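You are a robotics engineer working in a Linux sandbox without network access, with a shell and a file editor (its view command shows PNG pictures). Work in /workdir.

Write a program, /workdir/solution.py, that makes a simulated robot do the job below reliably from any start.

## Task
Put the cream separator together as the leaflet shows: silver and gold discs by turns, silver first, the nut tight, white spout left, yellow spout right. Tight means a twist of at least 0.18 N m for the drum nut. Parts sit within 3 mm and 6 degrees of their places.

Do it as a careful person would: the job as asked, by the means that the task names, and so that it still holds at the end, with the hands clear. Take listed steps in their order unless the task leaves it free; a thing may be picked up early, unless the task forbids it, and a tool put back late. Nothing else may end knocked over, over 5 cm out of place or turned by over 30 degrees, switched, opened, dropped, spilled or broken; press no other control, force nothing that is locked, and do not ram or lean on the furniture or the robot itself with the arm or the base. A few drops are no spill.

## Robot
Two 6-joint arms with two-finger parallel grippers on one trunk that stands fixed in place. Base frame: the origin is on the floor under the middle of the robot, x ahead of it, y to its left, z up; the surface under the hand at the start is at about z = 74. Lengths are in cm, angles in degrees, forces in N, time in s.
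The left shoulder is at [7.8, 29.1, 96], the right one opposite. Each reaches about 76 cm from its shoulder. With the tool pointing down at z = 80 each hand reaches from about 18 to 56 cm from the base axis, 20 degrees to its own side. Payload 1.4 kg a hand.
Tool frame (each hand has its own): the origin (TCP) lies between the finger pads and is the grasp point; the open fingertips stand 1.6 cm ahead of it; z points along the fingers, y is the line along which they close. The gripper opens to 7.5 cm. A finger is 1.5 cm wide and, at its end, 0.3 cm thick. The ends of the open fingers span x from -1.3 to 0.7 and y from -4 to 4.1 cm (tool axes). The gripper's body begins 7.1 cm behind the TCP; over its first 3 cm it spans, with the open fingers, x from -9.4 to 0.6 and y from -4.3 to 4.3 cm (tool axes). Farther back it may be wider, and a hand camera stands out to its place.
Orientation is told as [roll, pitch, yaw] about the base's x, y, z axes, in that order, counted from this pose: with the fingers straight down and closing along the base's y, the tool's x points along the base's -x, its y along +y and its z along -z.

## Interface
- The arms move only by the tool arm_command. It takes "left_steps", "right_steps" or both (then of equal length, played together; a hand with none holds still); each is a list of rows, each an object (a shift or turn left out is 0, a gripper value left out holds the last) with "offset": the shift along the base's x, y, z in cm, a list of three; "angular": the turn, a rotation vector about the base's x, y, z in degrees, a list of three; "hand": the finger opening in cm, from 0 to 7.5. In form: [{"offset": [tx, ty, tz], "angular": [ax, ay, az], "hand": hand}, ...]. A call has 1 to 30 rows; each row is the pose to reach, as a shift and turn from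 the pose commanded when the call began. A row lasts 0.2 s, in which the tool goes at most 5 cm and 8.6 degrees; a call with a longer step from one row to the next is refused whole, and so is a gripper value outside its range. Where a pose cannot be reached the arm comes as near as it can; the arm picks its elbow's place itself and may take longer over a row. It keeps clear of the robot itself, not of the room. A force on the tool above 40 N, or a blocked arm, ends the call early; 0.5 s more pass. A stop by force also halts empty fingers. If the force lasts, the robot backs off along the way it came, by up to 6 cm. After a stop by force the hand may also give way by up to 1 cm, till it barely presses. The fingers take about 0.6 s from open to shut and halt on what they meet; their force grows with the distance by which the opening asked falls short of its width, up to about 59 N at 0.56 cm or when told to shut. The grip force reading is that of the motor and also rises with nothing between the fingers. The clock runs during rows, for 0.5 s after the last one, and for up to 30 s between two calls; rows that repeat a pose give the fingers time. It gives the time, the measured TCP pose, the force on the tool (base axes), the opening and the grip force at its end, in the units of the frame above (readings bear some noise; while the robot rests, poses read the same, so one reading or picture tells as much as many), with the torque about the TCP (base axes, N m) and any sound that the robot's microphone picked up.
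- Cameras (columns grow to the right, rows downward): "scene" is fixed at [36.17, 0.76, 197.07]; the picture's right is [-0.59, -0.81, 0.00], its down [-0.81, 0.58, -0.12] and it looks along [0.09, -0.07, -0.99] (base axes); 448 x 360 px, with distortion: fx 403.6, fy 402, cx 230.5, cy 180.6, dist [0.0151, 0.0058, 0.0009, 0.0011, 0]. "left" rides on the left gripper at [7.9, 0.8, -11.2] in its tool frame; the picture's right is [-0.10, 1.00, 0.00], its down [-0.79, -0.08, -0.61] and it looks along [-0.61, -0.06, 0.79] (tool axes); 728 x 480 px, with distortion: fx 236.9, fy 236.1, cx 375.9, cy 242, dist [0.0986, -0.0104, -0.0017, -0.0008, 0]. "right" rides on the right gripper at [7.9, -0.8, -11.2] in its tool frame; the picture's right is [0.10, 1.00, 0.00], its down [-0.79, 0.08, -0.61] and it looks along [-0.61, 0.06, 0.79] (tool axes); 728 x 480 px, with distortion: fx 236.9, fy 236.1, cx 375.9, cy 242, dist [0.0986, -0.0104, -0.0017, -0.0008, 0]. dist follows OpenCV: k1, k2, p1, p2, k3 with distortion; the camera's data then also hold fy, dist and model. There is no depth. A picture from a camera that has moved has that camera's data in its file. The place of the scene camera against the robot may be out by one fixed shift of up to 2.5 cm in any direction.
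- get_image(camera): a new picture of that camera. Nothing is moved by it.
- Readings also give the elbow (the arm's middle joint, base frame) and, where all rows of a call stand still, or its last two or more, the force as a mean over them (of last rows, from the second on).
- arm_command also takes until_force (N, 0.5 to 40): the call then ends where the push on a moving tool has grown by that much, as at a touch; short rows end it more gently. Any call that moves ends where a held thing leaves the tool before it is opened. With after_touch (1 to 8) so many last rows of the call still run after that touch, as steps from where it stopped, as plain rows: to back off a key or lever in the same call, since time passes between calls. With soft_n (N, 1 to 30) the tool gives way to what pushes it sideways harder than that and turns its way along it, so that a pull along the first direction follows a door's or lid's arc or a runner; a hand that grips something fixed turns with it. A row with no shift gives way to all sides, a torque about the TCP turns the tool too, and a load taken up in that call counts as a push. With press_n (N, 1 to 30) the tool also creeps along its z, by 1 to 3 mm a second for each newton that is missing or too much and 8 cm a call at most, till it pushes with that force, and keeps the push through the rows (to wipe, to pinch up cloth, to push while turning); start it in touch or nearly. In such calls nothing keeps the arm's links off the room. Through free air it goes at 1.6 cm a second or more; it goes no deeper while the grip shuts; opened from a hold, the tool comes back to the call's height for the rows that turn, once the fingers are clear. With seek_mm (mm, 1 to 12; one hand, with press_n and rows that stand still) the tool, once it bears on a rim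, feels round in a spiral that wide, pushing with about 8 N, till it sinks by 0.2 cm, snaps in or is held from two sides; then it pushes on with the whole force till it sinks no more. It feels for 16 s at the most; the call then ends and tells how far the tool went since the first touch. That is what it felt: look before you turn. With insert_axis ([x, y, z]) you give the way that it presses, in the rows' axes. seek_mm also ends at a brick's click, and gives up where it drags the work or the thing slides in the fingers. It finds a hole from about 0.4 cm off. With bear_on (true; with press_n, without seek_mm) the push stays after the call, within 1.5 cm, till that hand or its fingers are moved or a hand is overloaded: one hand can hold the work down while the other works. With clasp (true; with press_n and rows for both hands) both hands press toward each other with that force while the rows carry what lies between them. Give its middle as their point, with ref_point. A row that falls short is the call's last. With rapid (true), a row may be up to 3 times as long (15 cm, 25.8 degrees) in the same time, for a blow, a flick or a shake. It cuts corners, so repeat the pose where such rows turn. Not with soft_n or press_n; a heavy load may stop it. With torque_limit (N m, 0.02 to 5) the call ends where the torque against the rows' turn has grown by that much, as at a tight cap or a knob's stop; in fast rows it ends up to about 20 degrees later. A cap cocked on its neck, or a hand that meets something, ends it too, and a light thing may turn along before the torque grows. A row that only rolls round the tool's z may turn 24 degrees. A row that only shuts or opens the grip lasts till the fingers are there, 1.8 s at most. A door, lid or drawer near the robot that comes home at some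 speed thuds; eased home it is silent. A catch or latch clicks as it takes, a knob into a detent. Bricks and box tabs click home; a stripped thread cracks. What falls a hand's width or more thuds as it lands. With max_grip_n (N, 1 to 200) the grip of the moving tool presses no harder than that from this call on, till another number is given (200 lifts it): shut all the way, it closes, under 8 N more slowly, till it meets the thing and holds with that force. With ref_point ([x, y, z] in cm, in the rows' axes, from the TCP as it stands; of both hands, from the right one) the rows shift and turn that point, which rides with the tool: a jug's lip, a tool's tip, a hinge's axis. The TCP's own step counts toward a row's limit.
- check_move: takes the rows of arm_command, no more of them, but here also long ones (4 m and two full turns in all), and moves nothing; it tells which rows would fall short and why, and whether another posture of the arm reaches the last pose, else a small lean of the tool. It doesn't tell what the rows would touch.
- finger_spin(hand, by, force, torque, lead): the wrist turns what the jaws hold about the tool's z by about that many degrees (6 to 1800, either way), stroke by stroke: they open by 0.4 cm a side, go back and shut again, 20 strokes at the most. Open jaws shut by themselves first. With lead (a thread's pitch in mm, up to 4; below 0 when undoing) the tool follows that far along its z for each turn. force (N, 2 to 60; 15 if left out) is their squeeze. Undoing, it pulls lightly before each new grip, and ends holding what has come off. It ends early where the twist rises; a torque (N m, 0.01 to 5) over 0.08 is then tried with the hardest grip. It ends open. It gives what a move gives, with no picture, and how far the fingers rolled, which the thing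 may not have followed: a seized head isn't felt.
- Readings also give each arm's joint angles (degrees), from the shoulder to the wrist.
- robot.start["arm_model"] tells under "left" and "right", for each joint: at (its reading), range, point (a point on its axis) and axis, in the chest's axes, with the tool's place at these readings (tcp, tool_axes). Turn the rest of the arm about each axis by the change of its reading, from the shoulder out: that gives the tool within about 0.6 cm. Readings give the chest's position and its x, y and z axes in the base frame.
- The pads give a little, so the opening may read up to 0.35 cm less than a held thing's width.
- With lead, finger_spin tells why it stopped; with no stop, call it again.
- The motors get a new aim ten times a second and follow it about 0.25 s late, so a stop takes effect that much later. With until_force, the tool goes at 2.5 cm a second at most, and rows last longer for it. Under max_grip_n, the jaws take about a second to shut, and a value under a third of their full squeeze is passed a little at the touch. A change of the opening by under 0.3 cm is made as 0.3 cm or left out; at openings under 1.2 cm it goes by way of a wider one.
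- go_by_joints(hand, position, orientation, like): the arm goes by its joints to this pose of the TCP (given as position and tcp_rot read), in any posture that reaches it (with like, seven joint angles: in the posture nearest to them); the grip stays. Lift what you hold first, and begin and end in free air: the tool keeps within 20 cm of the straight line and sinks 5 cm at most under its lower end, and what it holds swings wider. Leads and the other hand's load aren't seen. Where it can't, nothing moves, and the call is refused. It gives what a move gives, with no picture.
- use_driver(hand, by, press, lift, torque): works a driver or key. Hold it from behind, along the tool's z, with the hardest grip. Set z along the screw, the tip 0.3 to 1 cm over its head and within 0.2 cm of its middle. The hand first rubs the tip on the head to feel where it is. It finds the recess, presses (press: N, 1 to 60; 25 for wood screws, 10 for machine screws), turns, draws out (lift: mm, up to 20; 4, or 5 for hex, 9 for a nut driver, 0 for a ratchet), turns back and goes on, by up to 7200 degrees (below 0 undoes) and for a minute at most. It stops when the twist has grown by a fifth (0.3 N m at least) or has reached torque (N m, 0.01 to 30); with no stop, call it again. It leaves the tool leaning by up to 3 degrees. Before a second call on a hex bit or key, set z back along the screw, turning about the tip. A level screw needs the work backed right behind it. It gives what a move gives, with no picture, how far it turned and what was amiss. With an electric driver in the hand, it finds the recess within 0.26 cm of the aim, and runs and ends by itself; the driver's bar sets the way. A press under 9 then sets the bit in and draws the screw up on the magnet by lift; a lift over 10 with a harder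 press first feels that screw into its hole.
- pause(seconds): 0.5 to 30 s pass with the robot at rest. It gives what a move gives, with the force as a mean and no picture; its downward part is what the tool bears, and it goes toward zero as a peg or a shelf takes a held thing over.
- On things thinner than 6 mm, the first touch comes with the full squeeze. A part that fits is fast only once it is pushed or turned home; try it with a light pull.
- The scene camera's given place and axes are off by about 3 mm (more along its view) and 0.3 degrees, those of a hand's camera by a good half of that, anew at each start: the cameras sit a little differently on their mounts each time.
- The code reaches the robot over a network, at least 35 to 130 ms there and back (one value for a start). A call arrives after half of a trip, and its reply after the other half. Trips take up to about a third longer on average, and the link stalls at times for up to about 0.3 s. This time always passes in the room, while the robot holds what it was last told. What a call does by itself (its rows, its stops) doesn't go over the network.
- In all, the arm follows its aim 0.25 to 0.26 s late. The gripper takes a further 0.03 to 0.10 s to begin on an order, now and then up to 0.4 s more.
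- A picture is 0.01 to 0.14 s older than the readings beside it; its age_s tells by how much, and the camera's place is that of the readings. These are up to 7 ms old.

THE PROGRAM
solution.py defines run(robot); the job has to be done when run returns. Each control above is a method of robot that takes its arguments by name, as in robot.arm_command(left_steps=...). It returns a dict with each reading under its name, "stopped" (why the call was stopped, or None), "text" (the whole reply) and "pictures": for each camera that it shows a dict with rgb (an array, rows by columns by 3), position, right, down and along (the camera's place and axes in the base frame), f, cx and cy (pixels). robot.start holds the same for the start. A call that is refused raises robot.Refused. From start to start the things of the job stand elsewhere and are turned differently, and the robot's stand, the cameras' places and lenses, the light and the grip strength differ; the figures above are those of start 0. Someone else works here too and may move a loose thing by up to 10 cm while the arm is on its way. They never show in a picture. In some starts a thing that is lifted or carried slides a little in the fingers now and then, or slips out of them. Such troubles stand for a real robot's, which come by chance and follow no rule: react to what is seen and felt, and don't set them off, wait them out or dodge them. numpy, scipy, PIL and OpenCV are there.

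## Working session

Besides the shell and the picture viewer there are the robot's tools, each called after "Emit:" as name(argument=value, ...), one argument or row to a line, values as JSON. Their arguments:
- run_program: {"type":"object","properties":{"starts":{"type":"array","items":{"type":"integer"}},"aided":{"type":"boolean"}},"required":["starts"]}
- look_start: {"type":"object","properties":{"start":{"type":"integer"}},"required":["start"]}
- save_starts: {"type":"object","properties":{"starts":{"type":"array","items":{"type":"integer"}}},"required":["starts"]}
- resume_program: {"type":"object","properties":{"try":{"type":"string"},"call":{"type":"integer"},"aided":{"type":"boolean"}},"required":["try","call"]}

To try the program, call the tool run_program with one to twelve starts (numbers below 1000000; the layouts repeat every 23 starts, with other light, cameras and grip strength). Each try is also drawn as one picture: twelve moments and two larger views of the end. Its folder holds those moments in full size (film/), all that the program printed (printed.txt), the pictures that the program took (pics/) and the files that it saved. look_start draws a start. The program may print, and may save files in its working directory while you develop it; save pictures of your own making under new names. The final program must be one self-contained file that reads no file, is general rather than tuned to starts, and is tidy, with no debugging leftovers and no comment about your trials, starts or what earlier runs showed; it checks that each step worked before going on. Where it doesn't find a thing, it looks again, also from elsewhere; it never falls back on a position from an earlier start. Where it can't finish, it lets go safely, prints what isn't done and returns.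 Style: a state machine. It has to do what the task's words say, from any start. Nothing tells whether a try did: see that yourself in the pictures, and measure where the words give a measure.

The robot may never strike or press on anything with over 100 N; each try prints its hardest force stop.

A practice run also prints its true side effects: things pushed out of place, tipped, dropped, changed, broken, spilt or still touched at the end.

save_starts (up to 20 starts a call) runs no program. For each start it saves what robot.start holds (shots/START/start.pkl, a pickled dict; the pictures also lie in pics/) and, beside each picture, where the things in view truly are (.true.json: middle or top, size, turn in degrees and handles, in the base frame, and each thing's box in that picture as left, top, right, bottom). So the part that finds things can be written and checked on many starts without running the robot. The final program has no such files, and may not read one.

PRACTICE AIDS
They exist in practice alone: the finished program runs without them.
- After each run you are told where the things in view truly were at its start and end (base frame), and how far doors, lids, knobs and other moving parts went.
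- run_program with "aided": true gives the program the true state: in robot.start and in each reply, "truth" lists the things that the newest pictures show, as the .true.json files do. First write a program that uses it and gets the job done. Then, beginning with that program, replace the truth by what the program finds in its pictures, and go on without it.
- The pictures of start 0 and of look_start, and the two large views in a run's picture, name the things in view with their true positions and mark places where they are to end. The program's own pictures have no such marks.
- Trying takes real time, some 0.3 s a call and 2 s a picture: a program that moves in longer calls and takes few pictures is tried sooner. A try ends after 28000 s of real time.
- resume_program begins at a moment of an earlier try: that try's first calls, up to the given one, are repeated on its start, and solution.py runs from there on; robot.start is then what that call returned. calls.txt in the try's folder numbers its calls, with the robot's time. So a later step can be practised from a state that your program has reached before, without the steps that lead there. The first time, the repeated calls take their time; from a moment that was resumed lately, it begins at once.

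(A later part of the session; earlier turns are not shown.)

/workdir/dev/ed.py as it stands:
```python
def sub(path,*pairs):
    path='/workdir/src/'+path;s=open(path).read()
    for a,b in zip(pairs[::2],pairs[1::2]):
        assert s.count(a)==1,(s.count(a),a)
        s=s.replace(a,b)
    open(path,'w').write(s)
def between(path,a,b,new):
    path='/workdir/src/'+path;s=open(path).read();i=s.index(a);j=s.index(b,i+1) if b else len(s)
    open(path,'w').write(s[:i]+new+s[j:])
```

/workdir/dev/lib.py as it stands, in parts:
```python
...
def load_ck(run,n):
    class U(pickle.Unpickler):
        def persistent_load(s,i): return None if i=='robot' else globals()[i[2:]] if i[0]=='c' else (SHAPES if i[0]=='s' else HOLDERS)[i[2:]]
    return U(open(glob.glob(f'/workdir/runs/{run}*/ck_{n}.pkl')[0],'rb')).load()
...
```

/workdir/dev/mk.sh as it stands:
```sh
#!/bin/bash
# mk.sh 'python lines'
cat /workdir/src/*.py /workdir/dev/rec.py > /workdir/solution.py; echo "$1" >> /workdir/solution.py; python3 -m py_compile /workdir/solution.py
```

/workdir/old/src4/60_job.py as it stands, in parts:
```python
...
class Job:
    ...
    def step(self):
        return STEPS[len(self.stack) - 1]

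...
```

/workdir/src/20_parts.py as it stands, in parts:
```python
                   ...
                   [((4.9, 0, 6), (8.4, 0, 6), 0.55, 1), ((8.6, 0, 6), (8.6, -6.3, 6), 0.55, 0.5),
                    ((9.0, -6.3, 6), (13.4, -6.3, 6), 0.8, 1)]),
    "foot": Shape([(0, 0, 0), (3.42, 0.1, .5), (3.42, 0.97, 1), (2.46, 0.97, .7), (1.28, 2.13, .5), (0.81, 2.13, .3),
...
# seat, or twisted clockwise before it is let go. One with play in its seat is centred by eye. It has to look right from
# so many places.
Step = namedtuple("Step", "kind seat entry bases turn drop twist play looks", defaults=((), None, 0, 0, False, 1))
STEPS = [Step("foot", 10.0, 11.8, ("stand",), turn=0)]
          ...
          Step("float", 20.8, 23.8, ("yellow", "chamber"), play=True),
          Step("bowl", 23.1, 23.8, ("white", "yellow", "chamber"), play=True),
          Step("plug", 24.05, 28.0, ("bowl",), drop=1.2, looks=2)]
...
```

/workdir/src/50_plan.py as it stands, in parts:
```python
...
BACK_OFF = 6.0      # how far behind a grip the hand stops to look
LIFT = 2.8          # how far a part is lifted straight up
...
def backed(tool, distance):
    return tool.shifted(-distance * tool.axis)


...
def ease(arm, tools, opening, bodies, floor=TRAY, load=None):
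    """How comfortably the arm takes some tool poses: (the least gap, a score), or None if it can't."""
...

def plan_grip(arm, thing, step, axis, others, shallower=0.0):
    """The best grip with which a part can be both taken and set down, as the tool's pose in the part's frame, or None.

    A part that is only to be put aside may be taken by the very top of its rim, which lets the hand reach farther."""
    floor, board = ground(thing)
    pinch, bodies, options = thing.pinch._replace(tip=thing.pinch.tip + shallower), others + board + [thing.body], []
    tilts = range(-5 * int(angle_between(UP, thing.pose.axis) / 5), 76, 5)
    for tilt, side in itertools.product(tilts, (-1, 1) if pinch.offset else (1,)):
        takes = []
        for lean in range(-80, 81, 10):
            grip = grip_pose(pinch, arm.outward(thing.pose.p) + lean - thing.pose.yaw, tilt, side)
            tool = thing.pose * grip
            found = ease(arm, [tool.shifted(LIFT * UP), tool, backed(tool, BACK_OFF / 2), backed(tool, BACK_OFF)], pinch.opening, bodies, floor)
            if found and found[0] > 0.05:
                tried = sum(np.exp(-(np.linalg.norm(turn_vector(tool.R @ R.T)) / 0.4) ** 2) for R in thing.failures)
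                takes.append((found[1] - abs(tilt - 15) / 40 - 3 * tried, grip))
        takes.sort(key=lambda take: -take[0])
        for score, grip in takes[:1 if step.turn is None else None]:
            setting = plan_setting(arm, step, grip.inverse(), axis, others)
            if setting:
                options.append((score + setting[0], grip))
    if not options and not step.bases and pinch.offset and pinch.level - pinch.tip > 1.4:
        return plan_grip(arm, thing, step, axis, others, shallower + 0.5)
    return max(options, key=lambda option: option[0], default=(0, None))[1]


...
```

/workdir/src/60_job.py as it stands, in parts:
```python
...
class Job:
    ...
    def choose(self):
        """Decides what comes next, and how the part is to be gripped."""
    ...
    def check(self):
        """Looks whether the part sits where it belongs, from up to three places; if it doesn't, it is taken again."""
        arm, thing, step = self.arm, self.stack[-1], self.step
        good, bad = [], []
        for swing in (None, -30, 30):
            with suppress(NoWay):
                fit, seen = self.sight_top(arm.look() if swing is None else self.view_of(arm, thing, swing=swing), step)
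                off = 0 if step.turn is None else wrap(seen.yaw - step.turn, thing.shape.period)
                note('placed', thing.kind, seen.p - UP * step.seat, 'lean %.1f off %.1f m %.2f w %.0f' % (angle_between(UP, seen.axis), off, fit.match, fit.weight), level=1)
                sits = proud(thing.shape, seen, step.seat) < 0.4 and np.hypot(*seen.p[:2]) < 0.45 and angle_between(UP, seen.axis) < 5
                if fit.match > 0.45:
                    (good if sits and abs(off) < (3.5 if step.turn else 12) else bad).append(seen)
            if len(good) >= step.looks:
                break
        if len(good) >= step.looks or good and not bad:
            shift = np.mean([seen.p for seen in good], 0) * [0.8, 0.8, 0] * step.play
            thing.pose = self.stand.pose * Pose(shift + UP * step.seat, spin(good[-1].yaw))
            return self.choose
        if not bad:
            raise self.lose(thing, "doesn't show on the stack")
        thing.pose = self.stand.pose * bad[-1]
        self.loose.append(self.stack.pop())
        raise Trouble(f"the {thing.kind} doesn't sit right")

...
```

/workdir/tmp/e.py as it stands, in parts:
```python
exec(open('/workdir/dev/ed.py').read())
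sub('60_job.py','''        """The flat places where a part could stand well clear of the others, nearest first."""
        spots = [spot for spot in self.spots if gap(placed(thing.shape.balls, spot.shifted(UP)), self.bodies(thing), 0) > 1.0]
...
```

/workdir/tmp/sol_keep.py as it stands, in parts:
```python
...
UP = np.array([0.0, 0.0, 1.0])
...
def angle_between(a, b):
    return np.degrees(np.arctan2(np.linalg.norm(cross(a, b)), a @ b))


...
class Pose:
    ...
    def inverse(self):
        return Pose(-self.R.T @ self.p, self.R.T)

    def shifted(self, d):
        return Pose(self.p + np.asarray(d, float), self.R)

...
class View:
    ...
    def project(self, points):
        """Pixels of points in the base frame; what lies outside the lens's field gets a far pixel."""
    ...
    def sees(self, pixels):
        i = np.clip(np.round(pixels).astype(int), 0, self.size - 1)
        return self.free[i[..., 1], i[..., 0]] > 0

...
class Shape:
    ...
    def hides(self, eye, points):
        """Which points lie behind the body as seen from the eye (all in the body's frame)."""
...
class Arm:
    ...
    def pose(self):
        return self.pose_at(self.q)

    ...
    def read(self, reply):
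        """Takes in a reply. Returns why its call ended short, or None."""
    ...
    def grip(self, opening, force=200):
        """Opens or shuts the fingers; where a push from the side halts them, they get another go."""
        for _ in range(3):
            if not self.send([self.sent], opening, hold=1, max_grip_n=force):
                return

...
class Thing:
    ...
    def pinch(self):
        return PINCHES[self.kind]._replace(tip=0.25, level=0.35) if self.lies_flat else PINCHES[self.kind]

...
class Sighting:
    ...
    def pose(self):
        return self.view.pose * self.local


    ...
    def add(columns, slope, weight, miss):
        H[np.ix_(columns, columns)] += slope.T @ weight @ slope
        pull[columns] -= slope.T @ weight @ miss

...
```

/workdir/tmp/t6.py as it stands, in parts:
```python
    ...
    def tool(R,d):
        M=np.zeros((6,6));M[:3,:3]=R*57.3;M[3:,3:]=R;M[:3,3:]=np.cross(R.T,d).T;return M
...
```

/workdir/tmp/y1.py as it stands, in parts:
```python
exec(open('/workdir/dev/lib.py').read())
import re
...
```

```bash
cd /workdir; cp -r src old/src10; cat > tmp/e1.py <<'EOF'
import sys; sys.path.insert(0,'/workdir/dev')
from ed import *
sub('20_parts.py','(13.4, -6.3, 6), 0.8, 1)','(13.4, -6.3, 6), 1.1, 1)',
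'''# so many places.
Step = namedtuple("Step", "kind seat entry bases turn drop twist play looks", defaults=((), None, 0, 0, False, 1))''',
'''# so many places. The hand may lean by so much, or the part would hide the stack from the camera.
Step = namedtuple("Step", "kind seat entry bases turn drop twist play looks tilt", defaults=((), None, 0, 0, False, 1, 75))''',
'("white", "yellow", "chamber"), play=True),','("white", "yellow", "chamber"), play=True, tilt=35),')
sub('50_plan.py','''tilts = range(-5 * int(angle_between(UP, thing.pose.axis) / 5), 76, 5)''','''tilts = range(-5 * int(angle_between(UP, thing.pose.axis) / 5), step.tilt + 1, 5)''',
'''found = ease(arm, [tool.shifted(LIFT * UP), tool, backed(tool, BACK_OFF / 2), backed(tool, BACK_OFF)], pinch.opening, bodies, floor)
''','''tools = [tool.shifted((LIFT + 0.8) * UP), tool, backed(tool, BACK_OFF / 2), backed(tool, BACK_OFF)]
            found = ease(arm, tools, pinch.opening, bodies, floor)
''',
'''takes.append((found[1] - abs(tilt - 15) / 40 - 3 * tried, grip))''','''takes.append((found[1] - abs(tilt - 15) / 40 - 3 * tried + 2 * spout_in_sight(arm, thing.shape, grip), grip))''',
'''def plan_grip(''','''def spout_in_sight(arm, shape, grip):
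    """The share of a part's spout, if it has one, that the hand's camera sees in a grip."""
    if not shape.rods:
        return 0.0
    camera, points = grip * arm.mount, np.vstack([np.linspace(a, b, 6) for a, b, _ in shape.lines[:4]])
    return np.mean(arm.lens.sees(arm.lens.project(camera.inverse()(points))) & ~shape.hides(camera.p, points))


def plan_grip(''')
sub('60_job.py','''                if fit.match > 0.45:
                    (good if sits and abs(off) < (3.5 if step.turn else 12) else bad).append(seen)''','''                if fit.match > 0.45 and not (step.turn and swing is None and fit.doubt[5, 5] > np.radians(1.0) ** 2):
                    (good if sits and abs(off) < (3 if step.turn else 12) else bad).append(seen)''')
EOF
python3 tmp/e1.py; cat tmp/y1.py; cat dev/lib.py; ls runs | tail -20
```

```text
exec(open('/workdir/dev/lib.py').read())
import re
for f in sorted(sum([glob.glob('runs/%s*/data.pkl'%r) for r in sys.argv[1:]],[])):
    d=pickle.load(open(f,'rb'));T={};log=open(f[:-8]+'log.txt').read();o=[];first={}
    for p in d['pics']:
        T|={NAMES[t['name']]:t for t in tthings(p.get('truth'))}
        if p.get('state')=='check' and p['n'] in(14,15): first[('white','yellow')[p['n']-14]]=T[('white','yellow')[p['n']-14]]['yaw']
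        if 'things' in p and p['n']==14 and p['state']=='check': S=[heading(t[2][:,0]) for t in p['things'] if t[0]=='stand'][0]
    if len(first)<2: continue
    s=T['stand']['yaw']
    print(f[5:-9],'stand true %d est %.1f'%(s+90,S),'|',*['%s true %d end %d seen %s |'%(k,first[k]-s,T[k]['yaw']-s,re.findall('placed %s.*off (\S+)'%k,log)) for k in('white','yellow')])
import pickle,json,sys,glob,time,os
for f in sorted(glob.glob('/workdir/src/*.py')): exec(compile(open(f).read(),f,'exec'))
np.set_printoptions(suppress=True,linewidth=200,precision=2)
NAMES={'cream separator stand':'stand','drum foot':'foot','silver cone disc':'silver','gold cone disc':'gold','blue neck disc':'neck','drum hood':'hood','white milk spout':'white','yellow cream spout':'yellow','float chamber':'chamber'}
def conv(t):
    k=NAMES[t['name']];p=np.array(t['centre'],float);p[2]=t['foot_top_z'][0];y=t['yaw']
    if k=='white': y+=180
    if k=='stand': y+=90
    if k in('white','yellow'): p-=3.85*level(y)
    if k=='stand': p-=3.0*level(y)
    return [k,Pose(p,spin(y)),t]
def truth(s):
    T={}
    for c in ['scene','left','right']:
        for t in json.load(open(f'/workdir/shots/{s}/pics/000_{c}.true.json'))['things']: T[tuple(t['centre'])]=t
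    return [conv(t) for t in T.values()]
def loadviews(run):
    d=pickle.load(open(run+'/data.pkl','rb'));V=[]
    for p in d['pics']:
        h=p['cam'];v=View(p['pic'],h if h!='scene' else None,p['read'].get(h+'_grip_width'));v.hand=h;v.read=p['read'];v.given=v.pose;V.append(v)
    return V,d
def aimed(v,X,rad,S,traces=(),gam=0.7):
    C=v.pose.p;d=np.array(X)-C;D=np.linalg.norm(d);z=d/D
    x=unit(np.cross(z,UP));y=np.cross(z,x)
    g=(np.arange(S)-S/2+.5)/(S/2)*rad/D;a,b=np.meshgrid(g,g)
    m=v.project(C+z+a[...,None]*x+b[...,None]*y).astype(np.float32)
    im=cv2.remap(v.rgb[:,:,::-1].copy(),m,None,cv2.INTER_CUBIC);im=(255*(im/255.)**gam).astype(np.uint8)
    for P in traces:
        c=(P-C)@np.array([x,y,z]).T;uv=c[:,:2]/c[:,2:]*D/rad*S/2+S/2-.5
        for u in uv: cv2.circle(im,(int(u[0]*8),int(u[1]*8)),7,(255,0,255),-1,cv2.LINE_AA,3)
    return im
def sheet(ims,cols=4,name='/workdir/tmp/a.png'):
    ims=list(ims);cols=min(cols,len(ims))
    while len(ims)%cols: ims.append(ims[0]*0)
    cv2.imwrite(name,np.vstack([np.hstack(ims[i:i+cols]) for i in range(0,len(ims),cols)]))
def label(im,t): cv2.putText(im,str(t),(4,16),0,0.5,(0,255,0),2);return im
def replay(run,n=None):
    d=pickle.load(open(run+'/data.pkl','rb'))
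    class R: start=d['start']
    arms={h:Arm(R,h) for h in('left','right')};V=[]
    for p in d['pics'][:n]:
        if p['cam']=='scene': V.append(View(p['pic']));continue
        a=arms[p['cam']];R.get_image=staticmethod(lambda camera:{'pictures':{camera:p['pic']}});a.opening=p['read'][a.hand+'_grip_width'];a.q=a.joints(a.read_pose(p['read']));V.append(a.look());V[-1].read=p['read'];V[-1].truth=p['truth']
    return list(arms.values()),V,d
_src=open('/workdir/src/40_survey.py').read()
_c=_src[_src.index('def calibrate'):_src.index('def refit')].replace('def calibrate','def anchored').replace("            add(columns_of[thing], np.eye(6)","""            if hasattr(thing,'true'):
                off[:2]=(thing.pose.p-thing.true.p)[:2];firm[:2]=.06**-2
                if thing.kind not in('gold','silver','hood','stand','foot'): firm[:3]=[10,10,1]
            elif thing.kind in('bowl','plug'): firm[2]=1
            add(columns_of[thing], np.eye(6)""")
exec(_c)
def attach(T,G):
    for t in T:
        g=min([g for g in G if g[0]==t.kind],key=lambda g:np.linalg.norm(g[1].p-t.pose.p),default=None)
        if g and np.linalg.norm(g[1].p-t.pose.p)<3 and angle_between(UP,t.pose.axis)<3: t.true=g[1]
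def geofit(items,shape,fixed=(),blur=1.,free=0.):
    # items (view,pose,hiders); ties equal coordinates; per-item free shift with sd `free`
    pr=shape.profile;idx={};M=np.array([[idx.setdefault(('r',r),len(idx)),idx.setdefault(('z',z),len(idx))] for r,z,w in pr]);keys=list(idx);n=len(keys)
    H=np.diag([1e8 if k[1]==0 or k in fixed else 100. for k in keys]);g=np.zeros(n);ms=[]
    for v,P,hd in items:
        t=Trace(v,shape,P,2.5*blur+.5,hd)
        if len(t.weights)<15: continue
        ms.append(t.hits()/t.weights.sum())
        G=np.zeros((len(t.weights),n));i0=np.floor(t.places).astype(int);u=t.places-i0;i1=(i0+1)%len(M)
        rad=unit(P.inverse()(t.points)*[1,1,0])@P.R.T;jr=(rad*t.slope).sum(1);jz=t.slope@P.axis;ar=np.arange(len(u))
        for ii,ww in((i0,1-u),(i1,u)): np.add.at(G,(ar,M[ii,0]),ww*jr);np.add.at(G,(ar,M[ii,1]),ww*jz)
        m,w=t.pull(np.zeros(len(u)),blur);w=w/np.maximum(t.weights,.05)*(t.weights>0)/blur**2;J=np.c_[G,t.slope];A=J.T@(J*w[:,None]);b=J.T@(w*m)
        K=A[:n,n:]@np.linalg.inv(A[n:,n:]+np.eye(3)/max(free,1e-4)**2);H+=A[:n,:n]-K@A[n:,:n];g+=b[:n]-K@b[n:]
    x=np.linalg.solve(H,g);pr=pr.copy();pr[:,:2]+=x[M];return Shape(pr,shape.colour),np.mean(ms)
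def evidence(items,shape,px=45,pad=.5,zmin=-.7):
    r=np.arange(0.2,shape.radius+pad,1/px);z=np.arange(shape.height+pad,zmin,-1/px);r,z=np.meshgrid(r,z)
    acc=np.zeros(r.shape);cnt=np.zeros(r.shape)+3
    for v,P,*_ in items:
        gx,gy=(cv2.Sobel(v.tone,cv2.CV_32F,*d,scale=1.5/8) for d in((1,0),(0,1)))
        T=np.dstack([(gx*gx).sum(2),(gx*gy).sum(2),(gy*gy).sum(2)])/((v.tone[...,0]+.3)**2)[...,None]
        wv=(15/np.linalg.norm(v.pose.p-P.p))**2
        for a in np.random.rand()+np.arange(0,6.28,.2):
            c,s=np.cos(a),np.sin(a);X=P(np.dstack([r*c,r*s,z])[::3,::3]);uv=v.project(X)
            t=v.project(X+P.R@[-.02*s,.02*c,0])-uv;t/=np.linalg.norm(t,axis=2,keepdims=True)+1e-9
            ok=v.sees(uv)
            if ok.mean()<.8: continue
            big=lambda m:cv2.warpAffine(m.astype(np.float32),np.array([[3,0,0],[0,3,0.]]),r.shape[::-1],borderMode=cv2.BORDER_REPLICATE)
            uv=big(uv);t=big(t);S=v.lookup(T,uv)
            gn=S[...,0]*t[...,1]**2-2*S[...,1]*t[...,0]*t[...,1]+S[...,2]*t[...,0]**2
            e=np.minimum(np.sqrt(np.maximum(2*gn-S[...,0]-S[...,2],0)),.25);ok=big(ok)
            acc+=wv*e*ok;cnt+=wv*ok
    e=(acc/cnt).astype(np.float32);e=e-0.7*cv2.GaussianBlur(e,(0,0),px/5);im=cv2.cvtColor((255*np.clip(e/e.max(),0,1)**.8).astype(np.uint8),cv2.COLOR_GRAY2BGR)
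    f=lambda a,b:(int(round((a-.2)*px)),int(round((shape.height+pad-b)*px)))
    for a in np.arange(1,shape.radius+pad):
        for b in np.arange(0,shape.height+pad): cv2.circle(im,f(a,b),1,(0,200,0),-1)
    for a,b,w in shape.profile: cv2.circle(im,f(a,b),2,(255,0,255) if w else (255,128,0),-1)
    return im
def padcat(ims):
    H=max(i.shape[0] for i in ims);return np.hstack([np.pad(i,((H-i.shape[0],0),(0,4),(0,0)),constant_values=60) for i in ims])
def rows(R,name='/workdir/tmp/a.png'):
    W=max(r.shape[1] for r in R);cv2.imwrite(name,np.vstack([np.pad(r,((0,0),(0,W-r.shape[1]),(0,0))) for r in R]))
def strip(V):
    for v in V:
        v.__dict__.pop('grain',None)
NAMES.update({'drum nut':'nut','red float':'float','milk tank':'bowl','milk stopper':'plug'})
def tthings(T):
    T=T['things'] if isinstance(T,dict) else T
    return [t for t in T or [] if t['name'] in NAMES]
def tbase(t,axis=UP):
    k=NAMES[t['name']];y=t['yaw']+{'white':180,'stand':90}.get(k,0);R=turn_onto(UP,axis)@spin(y)
    c=np.array(t['centre'],float)
    if t['tilt']==0: c[2]=(c[2]+np.mean(t['foot_top_z'])*2)/3
    return k,Pose(c-R@[{'white':3.85,'yellow':3.85,'stand':3.0}.get(k,0),0,t['size'][2]/2],R)
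def closeups(*a): return list(stream(*a))
def stream(runs,states=None):
    for r in runs:
      for f in sorted(glob.glob(f'/workdir/runs/{r}*/data.pkl')):
        d=pickle.load(open(f,'rb'))
        for i,p in enumerate(d['pics']):
            if 'pose' not in p or p['state']=='survey' or (states and p['state'] not in states): continue
            v=View(p['pic'],p['cam'],p['opening']);v.pose=Pose(*p['pose']);v.p=p;v.name=f.split('/')[3][:3]+f.split('/')[3][9:]+':%d'%i;yield v
def load_ck(run,n):
    class U(pickle.Unpickler):
        def persistent_load(s,i): return None if i=='robot' else globals()[i[2:]] if i[0]=='c' else (SHAPES if i[0]=='s' else HOLDERS)[i[2:]]
    return U(open(glob.glob(f'/workdir/runs/{run}*/ck_{n}.pkl')[0],'rb')).load()
def note(*a,level=0): print(*['%.2f'%x if isinstance(x,float) else x for x in a])
042_start26
042_start27
042_start29
042_start30
042_start36
042_start38
043_start12
043_start14
043_start16
043_start20
043_start49
043_start9
044_start12
045_start12
046_start23
046_start28
046_start35
046_start47
046_start48
046_start52
```

```bash
cd /workdir; export OMP_NUM_THREADS=1 OPENBLAS_NUM_THREADS=1; ls runs/046_start47 | head -30; grep -n "STATE choose" runs/046_start47/log.txt | sed -n 12,22p; cat > tmp/p1.py <<'EOF'
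exec(open('/workdir/dev/lib.py').read())
import re
def note(*a,level=0): pass
for run in sys.argv[1:]:
    log=open(glob.glob('runs/%s*/log.txt'%run)[0]).read()
    seen=set()
    for m in re.finditer(r'(\d+) STATE choose (\d+)',log):
        n,k=int(m[1]),int(m[2])
        if k<11 or k in seen: continue
        try: J=load_ck(run,n)
        except Exception as e: print(e);continue
        if J.state.__name__=='finish': continue
        t=time.time();nx=J.choose()
        if nx.__name__!='pick': continue
        seen.add(k)
        arm,thing,grip=J.plan
        print(run,n,k,thing.kind,arm.hand,'tilt %.0f'%angle_between(-UP,grip.axis),'aside' if not J.step.bases else '','sight %.2f'%spout_in_sight(arm,thing.shape,grip),'%.1fs'%(time.time()-t),flush=True)
EOF
for r in 046_start47 046_start52 046_start35 046_start48; do timeout 500 python3 tmp/p1.py $r > tmp/p1_$r.txt 2>&1 & done; wait; cat tmp/p1_046*.txt
```

```text
calls.txt
ck_111.pkl
ck_133.pkl
ck_137.pkl
ck_139.pkl
ck_151.pkl
ck_162.pkl
ck_164.pkl
ck_169.pkl
ck_177.pkl
ck_178.pkl
ck_181.pkl
ck_182.pkl
ck_193.pkl
ck_196.pkl
ck_200.pkl
ck_207.pkl
ck_210.pkl
ck_211.pkl
ck_222.pkl
ck_225.pkl
ck_227.pkl
ck_234.pkl
ck_237.pkl
ck_238.pkl
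ck_249.pkl
ck_251.pkl
ck_253.pkl
ck_260.pkl
ck_263.pkl
295:366 STATE choose 9 pic 86
320:391 STATE choose 10 pic 91
345:416 STATE choose 11 pic 96
383:446 STATE choose 12 pic 103
425:480 STATE choose 13 pic 110
446:504 STATE choose 14 pic 115
530:651 STATE choose 14 pic 136
553:678 STATE choose 14 pic 139
605:719 STATE choose 15 pic 150
644:751 STATE choose 16 pic 158
682:780 STATE choose 17 pic 166
046_start35 462 11 neck left tilt 25  sight 0.00 2.6s
046_start35 493 12 hood left tilt 30  sight 0.00 3.7s
046_start35 529 13 nut left tilt 25  sight 0.00 2.9s
046_start35 701 14 white right tilt 20  sight 1.00 26.3s
046_start35 738 15 yellow right tilt 15  sight 1.00 16.6s
046_start35 769 16 chamber right tilt 45  sight 0.00 13.2s
046_start35 793 17 float right tilt 15  sight 0.00 2.5s
046_start35 823 18 bowl right tilt 70 aside sight 0.00 6.6s
046_start35 878 19 plug right tilt 35  sight 0.00 2.5s
046_start47 416 11 neck left tilt 20  sight 0.00 3.8s
046_start47 446 12 hood left tilt 20  sight 0.00 3.6s
046_start47 480 13 nut left tilt 20  sight 0.00 2.9s
046_start47 651 14 float right tilt 15 aside sight 0.00 22.5s
046_start47 719 15 yellow right tilt 15  sight 1.00 10.3s
046_start47 751 16 chamber right tilt 60  sight 0.00 4.1s
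046_start47 780 17 float right tilt 20  sight 0.00 3.4s
046_start47 808 18 bowl right tilt 35  sight 0.00 4.4s
046_start47 839 19 plug right tilt 40  sight 0.00 5.2s
046_start48 438 11 neck left tilt 30  sight 0.00 3.6s
046_start48 472 12 hood left tilt 30  sight 0.00 4.0s
046_start48 506 13 nut left tilt 30  sight 0.00 3.0s
046_start48 687 14 float right tilt 15 aside sight 0.00 22.4s
046_start48 749 15 yellow right tilt 15  sight 1.00 10.6s
046_start48 780 16 chamber right tilt 45  sight 0.00 6.6s
046_start48 804 17 float right tilt 15  sight 0.00 3.9s
046_start48 834 18 bowl right tilt 65 aside sight 0.00 9.9s
046_start48 866 19 plug right tilt 35  sight 0.00 3.0s
046_start52 440 11 neck left tilt 25  sight 0.00 2.9s
046_start52 471 12 hood left tilt 25  sight 0.00 3.6s
046_start52 505 13 nut left tilt 25  sight 0.00 2.4s
046_start52 695 14 white right tilt 15  sight 1.00 26.7s
046_start52 730 15 yellow right tilt 15  sight 1.00 15.9s
046_start52 760 16 chamber right tilt 35  sight 0.00 14.8s
046_start52 784 17 float right tilt 50  sight 0.00 2.4s
046_start52 819 18 bowl right tilt 50 aside sight 0.00 7.7s
046_start52 872 19 plug right tilt 35  sight 0.00 1.8s
```

```bash
cd /workdir; dev/mk.sh ''
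```

```text
(no output)
```

Emit:
run_program(
  starts=[53,31,33,34,59,17],
  aided=true,
)

```text
start 53: the program ran to its end; ended at 1513 s after 875 calls; force stops 0; side effects: none; picture: runs/047_start53/film.png
truly, at the start (base frame, cm): cream separator stand middle [53.7, -2.1, 79.9], turned -12.0 degrees; drum foot middle [31.0, 15.8, 79.4], turned -24.0 degrees; silver cone disc middle [46.0, 37.9, 76.9], turned -91.0 degrees; gold cone disc middle [37.4, 46.8, 76.9], turned -91.0 degrees; silver cone disc middle [62.6, 18.4, 76.9], turned -91.0 degrees; gold cone disc middle [54.7, 37.8, 76.9], turned -91.0 degrees; silver cone disc middle [54.8, 46.5, 76.9], turned -91.0 degrees; gold cone disc middle [45.9, 29.2, 76.9], turned -91.0 degrees; silver cone disc middle [62.7, 27.4, 76.9], turned -91.0 degrees; gold cone disc middle [46.1, 46.6, 76.9], turned -91.0 degrees; silver cone disc middle [54.6, 29.1, 76.9], turned -91.0 degrees; blue neck disc middle [37.2, 29.4, 76.2], turned -91.0 degrees; drum hood middle [51.6, 18.6, 78.4], turned -91.0 degrees; white milk spout middle [38.3, -45.6, 77.6], turned -2.0 degrees; yellow cream spout middle [49.1, -27.8, 77.1], turned -91.0 degrees; float chamber middle [69.1, -25.9, 76.8], turned -75.0 degrees
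truly, at the end (base frame, cm): cream separator stand middle [42.7, -7.8, 79.9], turned -91.0 degrees; drum foot middle [39.7, -7.7, 88.8], turned -6.0 degrees; drum hood middle [39.7, -7.8, 88.6], turned -127.0 degrees; white milk spout middle [39.8, -3.9, 87.8], turned -91.0 degrees; yellow cream spout middle [39.8, -11.5, 92.2], turned -89.0 degrees; float chamber middle [39.8, -7.6, 95.8], turned -44.0 degrees; red float middle [39.8, -7.6, 96.1], turned -90.0 degrees; milk tank middle [39.9, -7.6, 101.3], turned -104.0 degrees; milk stopper middle [39.9, -7.5, 103.5], turned -63.0 degrees; drum nut middle [39.7, -7.7, 92.9], turned -47.0 degrees; spout drying board middle [50.5, -36.5, 75.6], turned -91.0 degrees; disc drying board middle [49.7, 32.1, 76.1], turned -91.0 degrees
stand at [39.63 -7.66 73.87] -1.26 goal [37.5 -8. ] strokes 4
tight 18 strokes, free 0.03, twist 0.40, h 18.20
MISSED plug 0
The cream separator is put together.
calls 875 pics 183 cpu 160

start 31: the program ran to its end; ended at 1486 s after 920 calls; force stops 0; side effects: none; picture: runs/047_start31/film.png
truly, at the start (base frame, cm): cream separator stand middle [53.0, -6.9, 79.9], turned 27.0 degrees; drum foot middle [35.2, 10.3, 79.6], turned -48.0 degrees; silver cone disc middle [47.4, 33.4, 76.9], turned -89.0 degrees; gold cone disc middle [38.5, 41.9, 76.9], turned -89.0 degrees; silver cone disc middle [64.6, 14.4, 76.9], turned -89.0 degrees; gold cone disc middle [56.1, 33.5, 76.9], turned -89.0 degrees; silver cone disc middle [55.9, 42.2, 76.9], turned -89.0 degrees; gold cone disc middle [47.6, 24.7, 76.9], turned -89.0 degrees; silver cone disc middle [64.4, 23.4, 76.9], turned -89.0 degrees; gold cone disc middle [47.2, 42.1, 76.9], turned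 -89.0 degrees; silver cone disc middle [56.3, 24.8, 76.9], turned -89.0 degrees; blue neck disc middle [37.3, 21.8, 76.2], turned 132.0 degrees; drum hood middle [47.4, 13.4, 78.4], turned -144.0 degrees; white milk spout middle [37.9, -55.0, 77.6], turned 48.0 degrees; yellow cream spout middle [49.6, -32.7, 77.1], turned -89.0 degrees; float chamber middle [68.7, -30.7, 76.8], turned -152.0 degrees
truly, at the end (base frame, cm): cream separator stand middle [41.0, -8.8, 79.9], turned -89.0 degrees; drum foot middle [38.0, -8.9, 88.8], turned -94.0 degrees; drum hood middle [38.1, -8.8, 88.6], turned -176.0 degrees; white milk spout middle [38.0, -4.9, 87.8], turned -90.0 degrees; yellow cream spout middle [38.0, -12.7, 92.2], turned -88.0 degrees; float chamber middle [37.9, -8.9, 95.8], turned -120.0 degrees; red float middle [38.0, -8.9, 96.1], turned -37.0 degrees; milk tank middle [37.9, -9.0, 101.3], turned -63.0 degrees; milk stopper middle [37.9, -9.0, 103.5], turned -39.0 degrees; drum nut middle [38.0, -8.9, 92.9], turned -146.0 degrees; spout drying board middle [51.4, -41.3, 75.6], turned -89.0 degrees; disc drying board middle [51.3, 27.6, 76.1], turned -89.0 degrees
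stand at [37.92 -8.68 74.23] 1.50 goal [37. -9.] strokes 4
tight 17 strokes, free 0.04, twist 0.39, h 18.20
pick: the bowl isn't where it was
refound bowl [ 48.44 -49.81  74.97] [0.01 0.   1.  ] from [ 40.59 -52.39  74.95]
The cream separator is put together.
calls 920 pics 192 cpu 161

start 33: the program ran to its end; ended at 1516 s after 883 calls; force stops 0; side effects: none; picture: runs/047_start33/film.png
truly, at the start (base frame, cm): cream separator stand middle [54.4, 1.9, 79.9], turned -78.0 degrees; drum foot middle [36.9, 17.8, 79.6], turned 138.0 degrees; silver cone disc middle [42.1, 41.8, 76.9], turned -92.0 degrees; gold cone disc middle [33.7, 50.7, 76.9], turned -92.0 degrees; silver cone disc middle [58.4, 22.0, 76.9], turned -92.0 degrees; gold cone disc middle [50.8, 41.5, 76.9], turned -92.0 degrees; silver cone disc middle [51.0, 50.2, 76.9], turned -92.0 degrees; gold cone disc middle [41.9, 33.1, 76.9], turned -92.0 degrees; silver cone disc middle [58.6, 31.0, 76.9], turned -92.0 degrees; gold cone disc middle [42.4, 50.5, 76.9], turned -92.0 degrees; silver cone disc middle [50.6, 32.8, 76.9], turned -92.0 degrees; blue neck disc middle [32.3, 31.4, 76.2], turned -88.0 degrees; drum hood middle [49.4, 20.6, 78.4], turned 59.0 degrees; white milk spout middle [32.3, -45.2, 77.6], turned -89.0 degrees; yellow cream spout middle [44.1, -28.2, 77.1], turned -89.0 degrees; float chamber middle [65.0, -26.6, 76.8], turned 62.0 degrees
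truly, at the end (base frame, cm): cream separator stand middle [37.9, -6.3, 79.9], turned -89.0 degrees; drum foot middle [34.9, -6.3, 88.8], turned 86.0 degrees; drum hood middle [34.9, -6.3, 88.6], turned 15.0 degrees; white milk spout middle [34.9, -2.5, 87.8], turned -89.0 degrees; yellow cream spout middle [35.2, -10.1, 92.2], turned -86.0 degrees; float chamber middle [34.9, -6.3, 95.8], turned 100.0 degrees; red float middle [34.9, -6.2, 96.1], turned -94.0 degrees; milk tank middle [34.9, -6.2, 101.3], turned 153.0 degrees; milk stopper middle [34.8, -6.2, 103.5], turned -58.0 degrees; drum nut middle [34.9, -6.3, 92.9], turned -163.0 degrees; disc drying board middle [45.7, 35.9, 76.1], turned -92.0 degrees; spout drying board middle [45.7, -36.8, 75.6], turned -89.0 degrees
stand at [34.65 -6.43 74.28] 1.22 goal [34.  -6.5] strokes 6
tight 18 strokes, free 0.04, twist 0.47, h 18.20
The cream separator is put together.
calls 883 pics 186 cpu 153

start 34: the program ran to its end; ended at 1627 s after 975 calls; force stops 0; side effects: none; picture: runs/047_start34/film.png
truly, at the start (base frame, cm): cream separator stand middle [55.9, -5.4, 79.9], turned 79.0 degrees; drum foot middle [40.5, 10.8, 79.6], turned 55.0 degrees; silver cone disc middle [47.9, 35.4, 76.9], turned -84.0 degrees; gold cone disc middle [38.3, 43.1, 76.9], turned -84.0 degrees; silver cone disc middle [66.7, 18.0, 76.9], turned -84.0 degrees; gold cone disc middle [56.6, 36.4, 76.9], turned -84.0 degrees; silver cone disc middle [55.6, 45.0, 76.9], turned -84.0 degrees; gold cone disc middle [48.8, 26.8, 76.9], turned -84.0 degrees; silver cone disc middle [65.7, 27.0, 76.9], turned -84.0 degrees; gold cone disc middle [47.0, 44.1, 76.9], turned -84.0 degrees; silver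 cone disc middle [57.5, 27.7, 76.9], turned -84.0 degrees; blue neck disc middle [40.1, 28.4, 76.2], turned -149.0 degrees; drum hood middle [50.7, 16.0, 78.4], turned -38.0 degrees; white milk spout middle [46.6, -55.6, 77.6], turned 85.0 degrees; yellow cream spout middle [50.7, -33.5, 77.1], turned -92.0 degrees; float chamber middle [69.0, -28.0, 76.8], turned -144.0 degrees
truly, at the end (base frame, cm): cream separator stand middle [40.9, -8.9, 79.9], turned -87.0 degrees; drum foot middle [37.9, -9.0, 88.8], turned -2.0 degrees; drum hood middle [37.9, -9.0, 88.6], turned -82.0 degrees; white milk spout middle [37.8, -5.2, 87.8], turned -88.0 degrees; yellow cream spout middle [38.1, -12.8, 92.2], turned -87.0 degrees; float chamber middle [37.8, -8.9, 95.8], turned -115.0 degrees; red float middle [37.9, -8.9, 96.1], turned 16.0 degrees; milk tank middle [37.9, -9.0, 101.3], turned -81.0 degrees; milk stopper middle [37.8, -9.0, 103.5], turned -50.0 degrees; drum nut middle [37.9, -9.0, 92.9], turned 160.0 degrees; spout drying board middle [51.9, -42.2, 75.6], turned -92.0 degrees; disc drying board middle [52.3, 30.1, 76.1], turned -84.0 degrees
stand at [37.8  -8.92 73.83] 2.66 goal [37. -9.] strokes 7
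tight 17 strokes, free 0.04, twist 0.40, h 18.20
The cream separator is put together.
calls 975 pics 199 cpu 169

start 59: the program ran to its end; ended at 1495 s after 891 calls; force stops 0; side effects: none; picture: runs/047_start59/film.png
truly, at the start (base frame, cm): cream separator stand middle [52.0, -7.2, 79.9], turned -179.0 degrees; drum foot middle [41.6, 14.4, 79.6], turned 82.0 degrees; silver cone disc middle [45.7, 33.8, 76.9], turned -90.0 degrees; gold cone disc middle [37.0, 42.5, 76.9], turned -90.0 degrees; silver cone disc middle [62.5, 14.5, 76.9], turned -90.0 degrees; gold cone disc middle [54.4, 33.8, 76.9], turned -90.0 degrees; silver cone disc middle [54.4, 42.5, 76.9], turned -90.0 degrees; gold cone disc middle [45.7, 25.1, 76.9], turned -90.0 degrees; silver cone disc middle [62.5, 23.5, 76.9], turned -90.0 degrees; gold cone disc middle [45.7, 42.5, 76.9], turned -90.0 degrees; silver cone disc middle [54.4, 25.1, 76.9], turned -90.0 degrees; blue neck disc middle [31.1, 24.1, 76.0], turned 89.0 degrees; drum hood middle [52.9, 10.9, 78.4], turned -103.0 degrees; white milk spout middle [39.5, -54.7, 77.6], turned 83.0 degrees; yellow cream spout middle [49.5, -33.2, 77.1], turned -91.0 degrees; float chamber middle [71.7, -38.5, 76.7], turned -98.0 degrees
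truly, at the end (base frame, cm): cream separator stand middle [41.9, -8.9, 79.9], turned -91.0 degrees; drum foot middle [38.9, -8.8, 88.8], turned 84.0 degrees; drum hood middle [38.8, -8.8, 88.6], turned -141.0 degrees; white milk spout middle [39.0, -5.0, 87.8], turned -92.0 degrees; yellow cream spout middle [38.9, -12.6, 92.2], turned -91.0 degrees; float chamber middle [38.9, -8.8, 95.8], turned -49.0 degrees; red float middle [39.0, -8.8, 96.1], turned -40.0 degrees; milk tank middle [38.8, -8.8, 101.3], turned 51.0 degrees; milk stopper middle [38.4, -8.8, 103.5], turned -51.0 degrees; drum nut middle [38.9, -8.8, 92.9], turned -141.0 degrees; spout drying board middle [50.9, -41.9, 75.6], turned -91.0 degrees; disc drying board middle [49.5, 28.0, 76.1], turned -90.0 degrees
stand at [39.05 -8.43 74.06] -1.40 goal [37.5 -9. ] strokes 3
tight 17 strokes, free 0.04, twist 0.42, h 18.20
The cream separator is put together.
calls 891 pics 182 cpu 146

start 17: the program ran to its end; ended at 1667 s after 959 calls; force stops 0; side effects: none; picture: runs/047_start17/film.png
truly, at the start (base frame, cm): cream separator stand middle [52.2, -4.5, 79.9], turned -5.0 degrees; drum foot middle [34.3, 15.6, 79.6], turned 52.0 degrees; silver cone disc middle [37.8, 38.6, 76.9], turned -90.0 degrees; gold cone disc middle [29.1, 47.3, 76.9], turned -90.0 degrees; silver cone disc middle [54.6, 19.2, 76.9], turned -90.0 degrees; gold cone disc middle [46.5, 38.5, 76.9], turned -90.0 degrees; silver cone disc middle [46.5, 47.2, 76.9], turned -90.0 degrees; gold cone disc middle [37.8, 29.9, 76.9], turned -90.0 degrees; silver cone disc middle [54.6, 28.2, 76.9], turned -90.0 degrees; gold cone disc middle [37.8, 47.3, 76.9], turned -90.0 degrees;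 silver cone disc middle [46.5, 29.8, 76.9], turned -90.0 degrees; blue neck disc middle [29.5, 31.9, 76.2], turned 165.0 degrees; drum hood middle [44.5, 21.8, 78.4], turned 97.0 degrees; white milk spout middle [32.4, -48.3, 77.6], turned -91.0 degrees; yellow cream spout middle [44.6, -31.6, 77.1], turned -91.0 degrees; float chamber middle [65.7, -29.0, 76.8], turned 15.0 degrees
truly, at the end (base frame, cm): cream separator stand middle [38.4, -7.5, 79.9], turned -91.0 degrees; drum foot middle [35.4, -7.5, 88.8], turned -6.0 degrees; drum hood middle [35.3, -7.5, 88.6], turned 51.0 degrees; white milk spout middle [35.4, -3.6, 87.8], turned -91.0 degrees; yellow cream spout middle [35.2, -11.4, 92.2], turned -90.0 degrees; float chamber middle [35.2, -7.6, 95.8], turned 55.0 degrees; red float middle [35.2, -7.5, 96.1], turned 142.0 degrees; milk tank middle [35.0, -7.6, 101.3], turned -108.0 degrees; milk stopper middle [35.0, -7.6, 103.5], turned -58.0 degrees; drum nut middle [35.4, -7.5, 92.9], turned -176.0 degrees; spout drying board middle [46.0, -40.3, 75.6], turned -91.0 degrees; disc drying board middle [41.6, 32.8, 76.1], turned -90.0 degrees
stand at [35.27 -7.21 74.11] -0.89 goal [34.  -7.5] strokes 5
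carry: the left arm was stopped on its way: stopped in row 9 (left hand): the held thing left the tool; the commanded pose is now the measured one
refound foot [42.12  1.52 74.04] [0.   0.01 1.  ] from [38.71  3.78 87.98]
tight 17 strokes, free 0.04, twist 0.40, h 18.20
check: the plug doesn't sit right
check: the plug doesn't sit right
The cream separator is put together.
calls 959 pics 204 cpu 176
```

```bash
cd /workdir; ls runs | tail -7; for s in 59 17 53; do echo == $s; awk '/pick plug/{p=1} p' runs/047_start$s/log.txt | cut -c1-170 | grep -v "^[0-9]*   low" | head -70; done
```

```text
046_start52
047_start17
047_start31
047_start33
047_start34
047_start53
047_start59
== 59
861 pick plug right [ 37.95 -35.63  74.83] tilt 35.00 
865   seen plug [ 1.77 -0.12  0.27] m 0.45 lean 1.5
868   seen plug [-0.49  0.08  0.39] m 0.45 lean 3.6
869   at grip [-0.21  0.08 -0.24] None
870   at grip [ 0.14 -0.08  0.06] None
871   width 2.28
874   held m 0.61 w 116 shown 0.80
874   in hand [ 1.26 -0.17 -0.62] [-0.15  7.38 -2.62] o 2.28
874 STATE carry 19 pic 179
877 STATE line_up 19 pic 179
878   held m 0.67 w 118 shown 0.81
878   in hand [ 0.12 -0.   -0.05] [ 0.17  0.91 -0.1 ] o 2.27
878   stack [-0.05 -0.04 -0.  ] lean 0.2 m 0.77 w 326 [0.07 0.06 0.02]
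878   lined [-0.1  -0.04 -0.17] lean 1.13
881 STATE lower 19 pic 180
884 STATE let_go 19 pic 180
887 STATE check 20 pic 180
888   stack [-0.12  0.08  0.  ] lean 0.1 m 0.76 w 390 [0.06 0.05 0.02]
888 placed plug [ 0.03 -0.   -0.1 ] lean 3.8 off 0.0 m 0.67 w 85
890   stack [ 0.    0.01 -0.04] lean 0.1 m 0.76 w 364 [0.07 0.05 0.02]
890 placed plug [ 0.02 -0.01  0.14] lean 0.4 off 0.0 m 0.48 w 91
890 STATE choose 20 pic 182
890 STATE finish 20 pic 182
891 STATE report 20 pic 182
== 17
873 pick plug right [ 32.96 -34.39  74.84] tilt 35.00 
877   seen plug [ 0.89  0.11 -0.4 ] m 0.63 lean 0.8
880   seen plug [-0.38  0.01  0.32] m 0.65 lean 0.8
881   at grip [-0.19  0.06 -0.19] None
882   width 2.26
885   held m 0.79 w 107 shown 0.75
885   in hand [ 0.28 -0.01 -0.13] [-0.04  1.29 -0.43] o 2.26
885 STATE carry 19 pic 187
888 STATE line_up 19 pic 187
889   held m 0.76 w 107 shown 0.75
889   in hand [-0.    0.01 -0.04] [-0.05 -0.1  -0.03] o 2.26
889   stack [-0.15  0.19  0.08] lean 0.7 m 0.67 w 340 [0.07 0.07 0.02]
889   lined [ 0.04  0.24 -0.13] lean 0.92
890 STATE lower 19 pic 188
893 STATE let_go 19 pic 188
896 STATE check 20 pic 188
897   stack [-0.18  0.33  0.14] lean 0.8 m 0.69 w 412 [0.06 0.06 0.02]
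897 placed plug [ 0.55  0.48 -0.27] lean 4.5 off 0.0 m 0.72 w 72
899   stack [-0.17  0.22  0.04] lean 0.7 m 0.60 w 370 [0.07 0.05 0.02]
899 placed plug [ 0.89  0.1  -0.06] lean 3.3 off 0.0 m 0.69 w 82
901   stack [-0.25  0.47  0.13] lean 0.9 m 0.65 w 360 [0.06 0.07 0.02]
901 placed plug [ 0.23  0.56 -0.29] lean 5.2 off 0.0 m 0.70 w 82
901 STATE recover 19 pic 191
903 STATE choose 19 pic 191
903 STATE pick 19 pic 191
903 pick plug right [35.46 -7.04 97.87] tilt 40.00 
907   seen plug [ 0.32  0.31 -0.12] m 0.69 lean 4.4
909   seen plug [-0.03 -0.07  0.21] m 0.75 lean 3.2
910   at grip [-0.12  0.09 -0.13] None
911   width 2.26
914   held m 0.76 w 114 shown 0.78
914   in hand [ 0.58 -0.18 -0.22] [ 0.83  4.25 -1.32] o 2.26
914 STATE carry 19 pic 194
916 STATE line_up 19 pic 194
917   held m 0.76 w 116 shown 0.79
917   in hand [-0.01  0.01  0.08] [0.06 0.18 0.13] o 2.26
917   stack [-0.32  0.3   0.11] lean 0.7 m 0.67 w 337 [0.07 0.07 0.02]
917   lined [-0.15 -0.24 -0.44] lean 1.23
918 STATE lower 19 pic 195
921 STATE let_go 19 pic 195
924 STATE check 20 pic 195
925   stack [-0.04  0.32  0.13] lean 0.9 m 0.69 w 392 [0.06 0.05 0.02]
925 placed plug [0.1  0.07 0.05] lean 4.3 off 0.0 m 0.61 w 88
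927   stack [-0.26  0.31  0.02] lean 0.7 m 0.64 w 372 [0.07 0.05 0.02]
927 placed plug [ 0.74  0.06 -0.17] lean 2.8 off 0.0 m 0.73 w 80
929   stack [-0.15  0.42  0.13] lean 0.9 m 0.67 w 368 [0.05 0.07 0.02]
929 placed plug [ 0.2   0.4  -0.24] lean 4.8 off 0.0 m 0.63 w 91
929 STATE recover 19 pic 198
931 STATE choose 19 pic 198
931 STATE pick 19 pic 198
931 pick plug right [35.43 -7.16 97.92] tilt 75.00 
935   seen plug [-0.1  -0.23  0.5 ] m 0.69 lean 5.6
938   seen plug [ 0.09 -0.14 -0.  ] m 0.69 lean 6.1
939   at grip [-0.07 -0.02 -0.26] None
940   width 2.14
943   held m 0.75 w 86 shown 0.49
943   in hand [-0.09 -0.02  0.16] [ 1.95 -1.88 -0.35] o 2.14
943 STATE carry 19 pic 201
945 STATE line_up 19 pic 201
946   held m 0.76 w 84 shown 0.48
946   in hand [-0.    0.02  0.01] [-0.25 -0.1   0.13] o 2.14
946   stack [-0.26  0.36  0.11] lean 0.8 m 0.65 w 246 [0.02 0.03 0.  ]
946   lined [-0.25  0.02 -0.53] lean 0.91
949 STATE lower 19 pic 202
952 STATE let_go 19 pic 202
955 STATE check 20 pic 202
956   stack [-0.42  0.37  0.14] lean 0.9 m 0.68 w 283 [0.03 0.04 0.01]
956 placed plug [ 0.05 -0.08  0.08] lean 2.6 off 0.0 m 0.66 w 64
958   stack [-0.23  0.16  0.04] lean 0.8 m 0.66 w 364 [0.07 0.05 0.02]
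958 placed plug [ 0.07  0.01 -0.03] lean 0.4 off 0.0 m 0.65 w 91
== 53
838 pick plug right [ 37.55 -30.46  74.86] tilt 35.00 
842   seen plug [ 0.15  0.1  -0.24] m 0.64 lean 0.4
845   seen plug [-0.16 -0.07  0.15] m 0.68 lean 0.5
846   at grip [-0.18  0.04 -0.17] None
847   width 2.30
850   held m 0.84 w 108 shown 0.75
850   in hand [ 0.22 -0.06 -0.1 ] [ 0.21  0.83 -0.59] o 2.30
850 STATE carry 19 pic 178
853 STATE line_up 19 pic 178
854   held m 0.84 w 108 shown 0.75
854   in hand [-0.    0.05  0.  ] [-0.24 -0.1   0.14] o 2.30
854   stack [-0.14 -0.08 -0.02] lean 0.4 m 0.82 w 354 [0.07 0.06 0.02]
854   lined [-0.08  0.34 -0.16] lean 0.66
856   held m 0.83 w 108 shown 0.76
856   in hand [-0.01  0.   -0.01] [-0.02 -0.16  0.02] o 2.30
856   stack [-0.09 -0.12  0.01] lean 0.4 m 0.82 w 353 [0.07 0.06 0.02]
856   lined [-0.15  0.17 -0.11] lean 0.39
857 STATE lower 19 pic 180
860 STATE missed 19 pic 180
860 MISSED plug 0
862 STATE line_up 19 pic 180
863   held m 0.83 w 108 shown 0.76
863   in hand [ 0.26 -0.   -0.2 ] [ 0.    1.85 -0.04] o 2.30
863   stack [-0.26  0.12 -0.02] lean 0.4 m 0.83 w 351 [0.07 0.06 0.02]
863   lined [-0.19 -0.17  0.1 ] lean 0.40
865 STATE lower 19 pic 181
868 STATE let_go 19 pic 181
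871 STATE check 20 pic 181
872   stack [-0.27 -0.02  0.04] lean 0.4 m 0.82 w 411 [0.06 0.06 0.02]
872 placed plug [0.01 0.05 0.14] lean 0.2 off 0.0 m 0.74 w 84
874   stack [-0.15 -0.03 -0.03] lean 0.4 m 0.81 w 376 [0.07 0.05 0.02]
874 placed plug [0.04 0.1  0.07] lean 0.4 off 0.0 m 0.73 w 89
874 STATE choose 20 pic 183
874 STATE finish 20 pic 183
875 STATE report 20 pic 183
```

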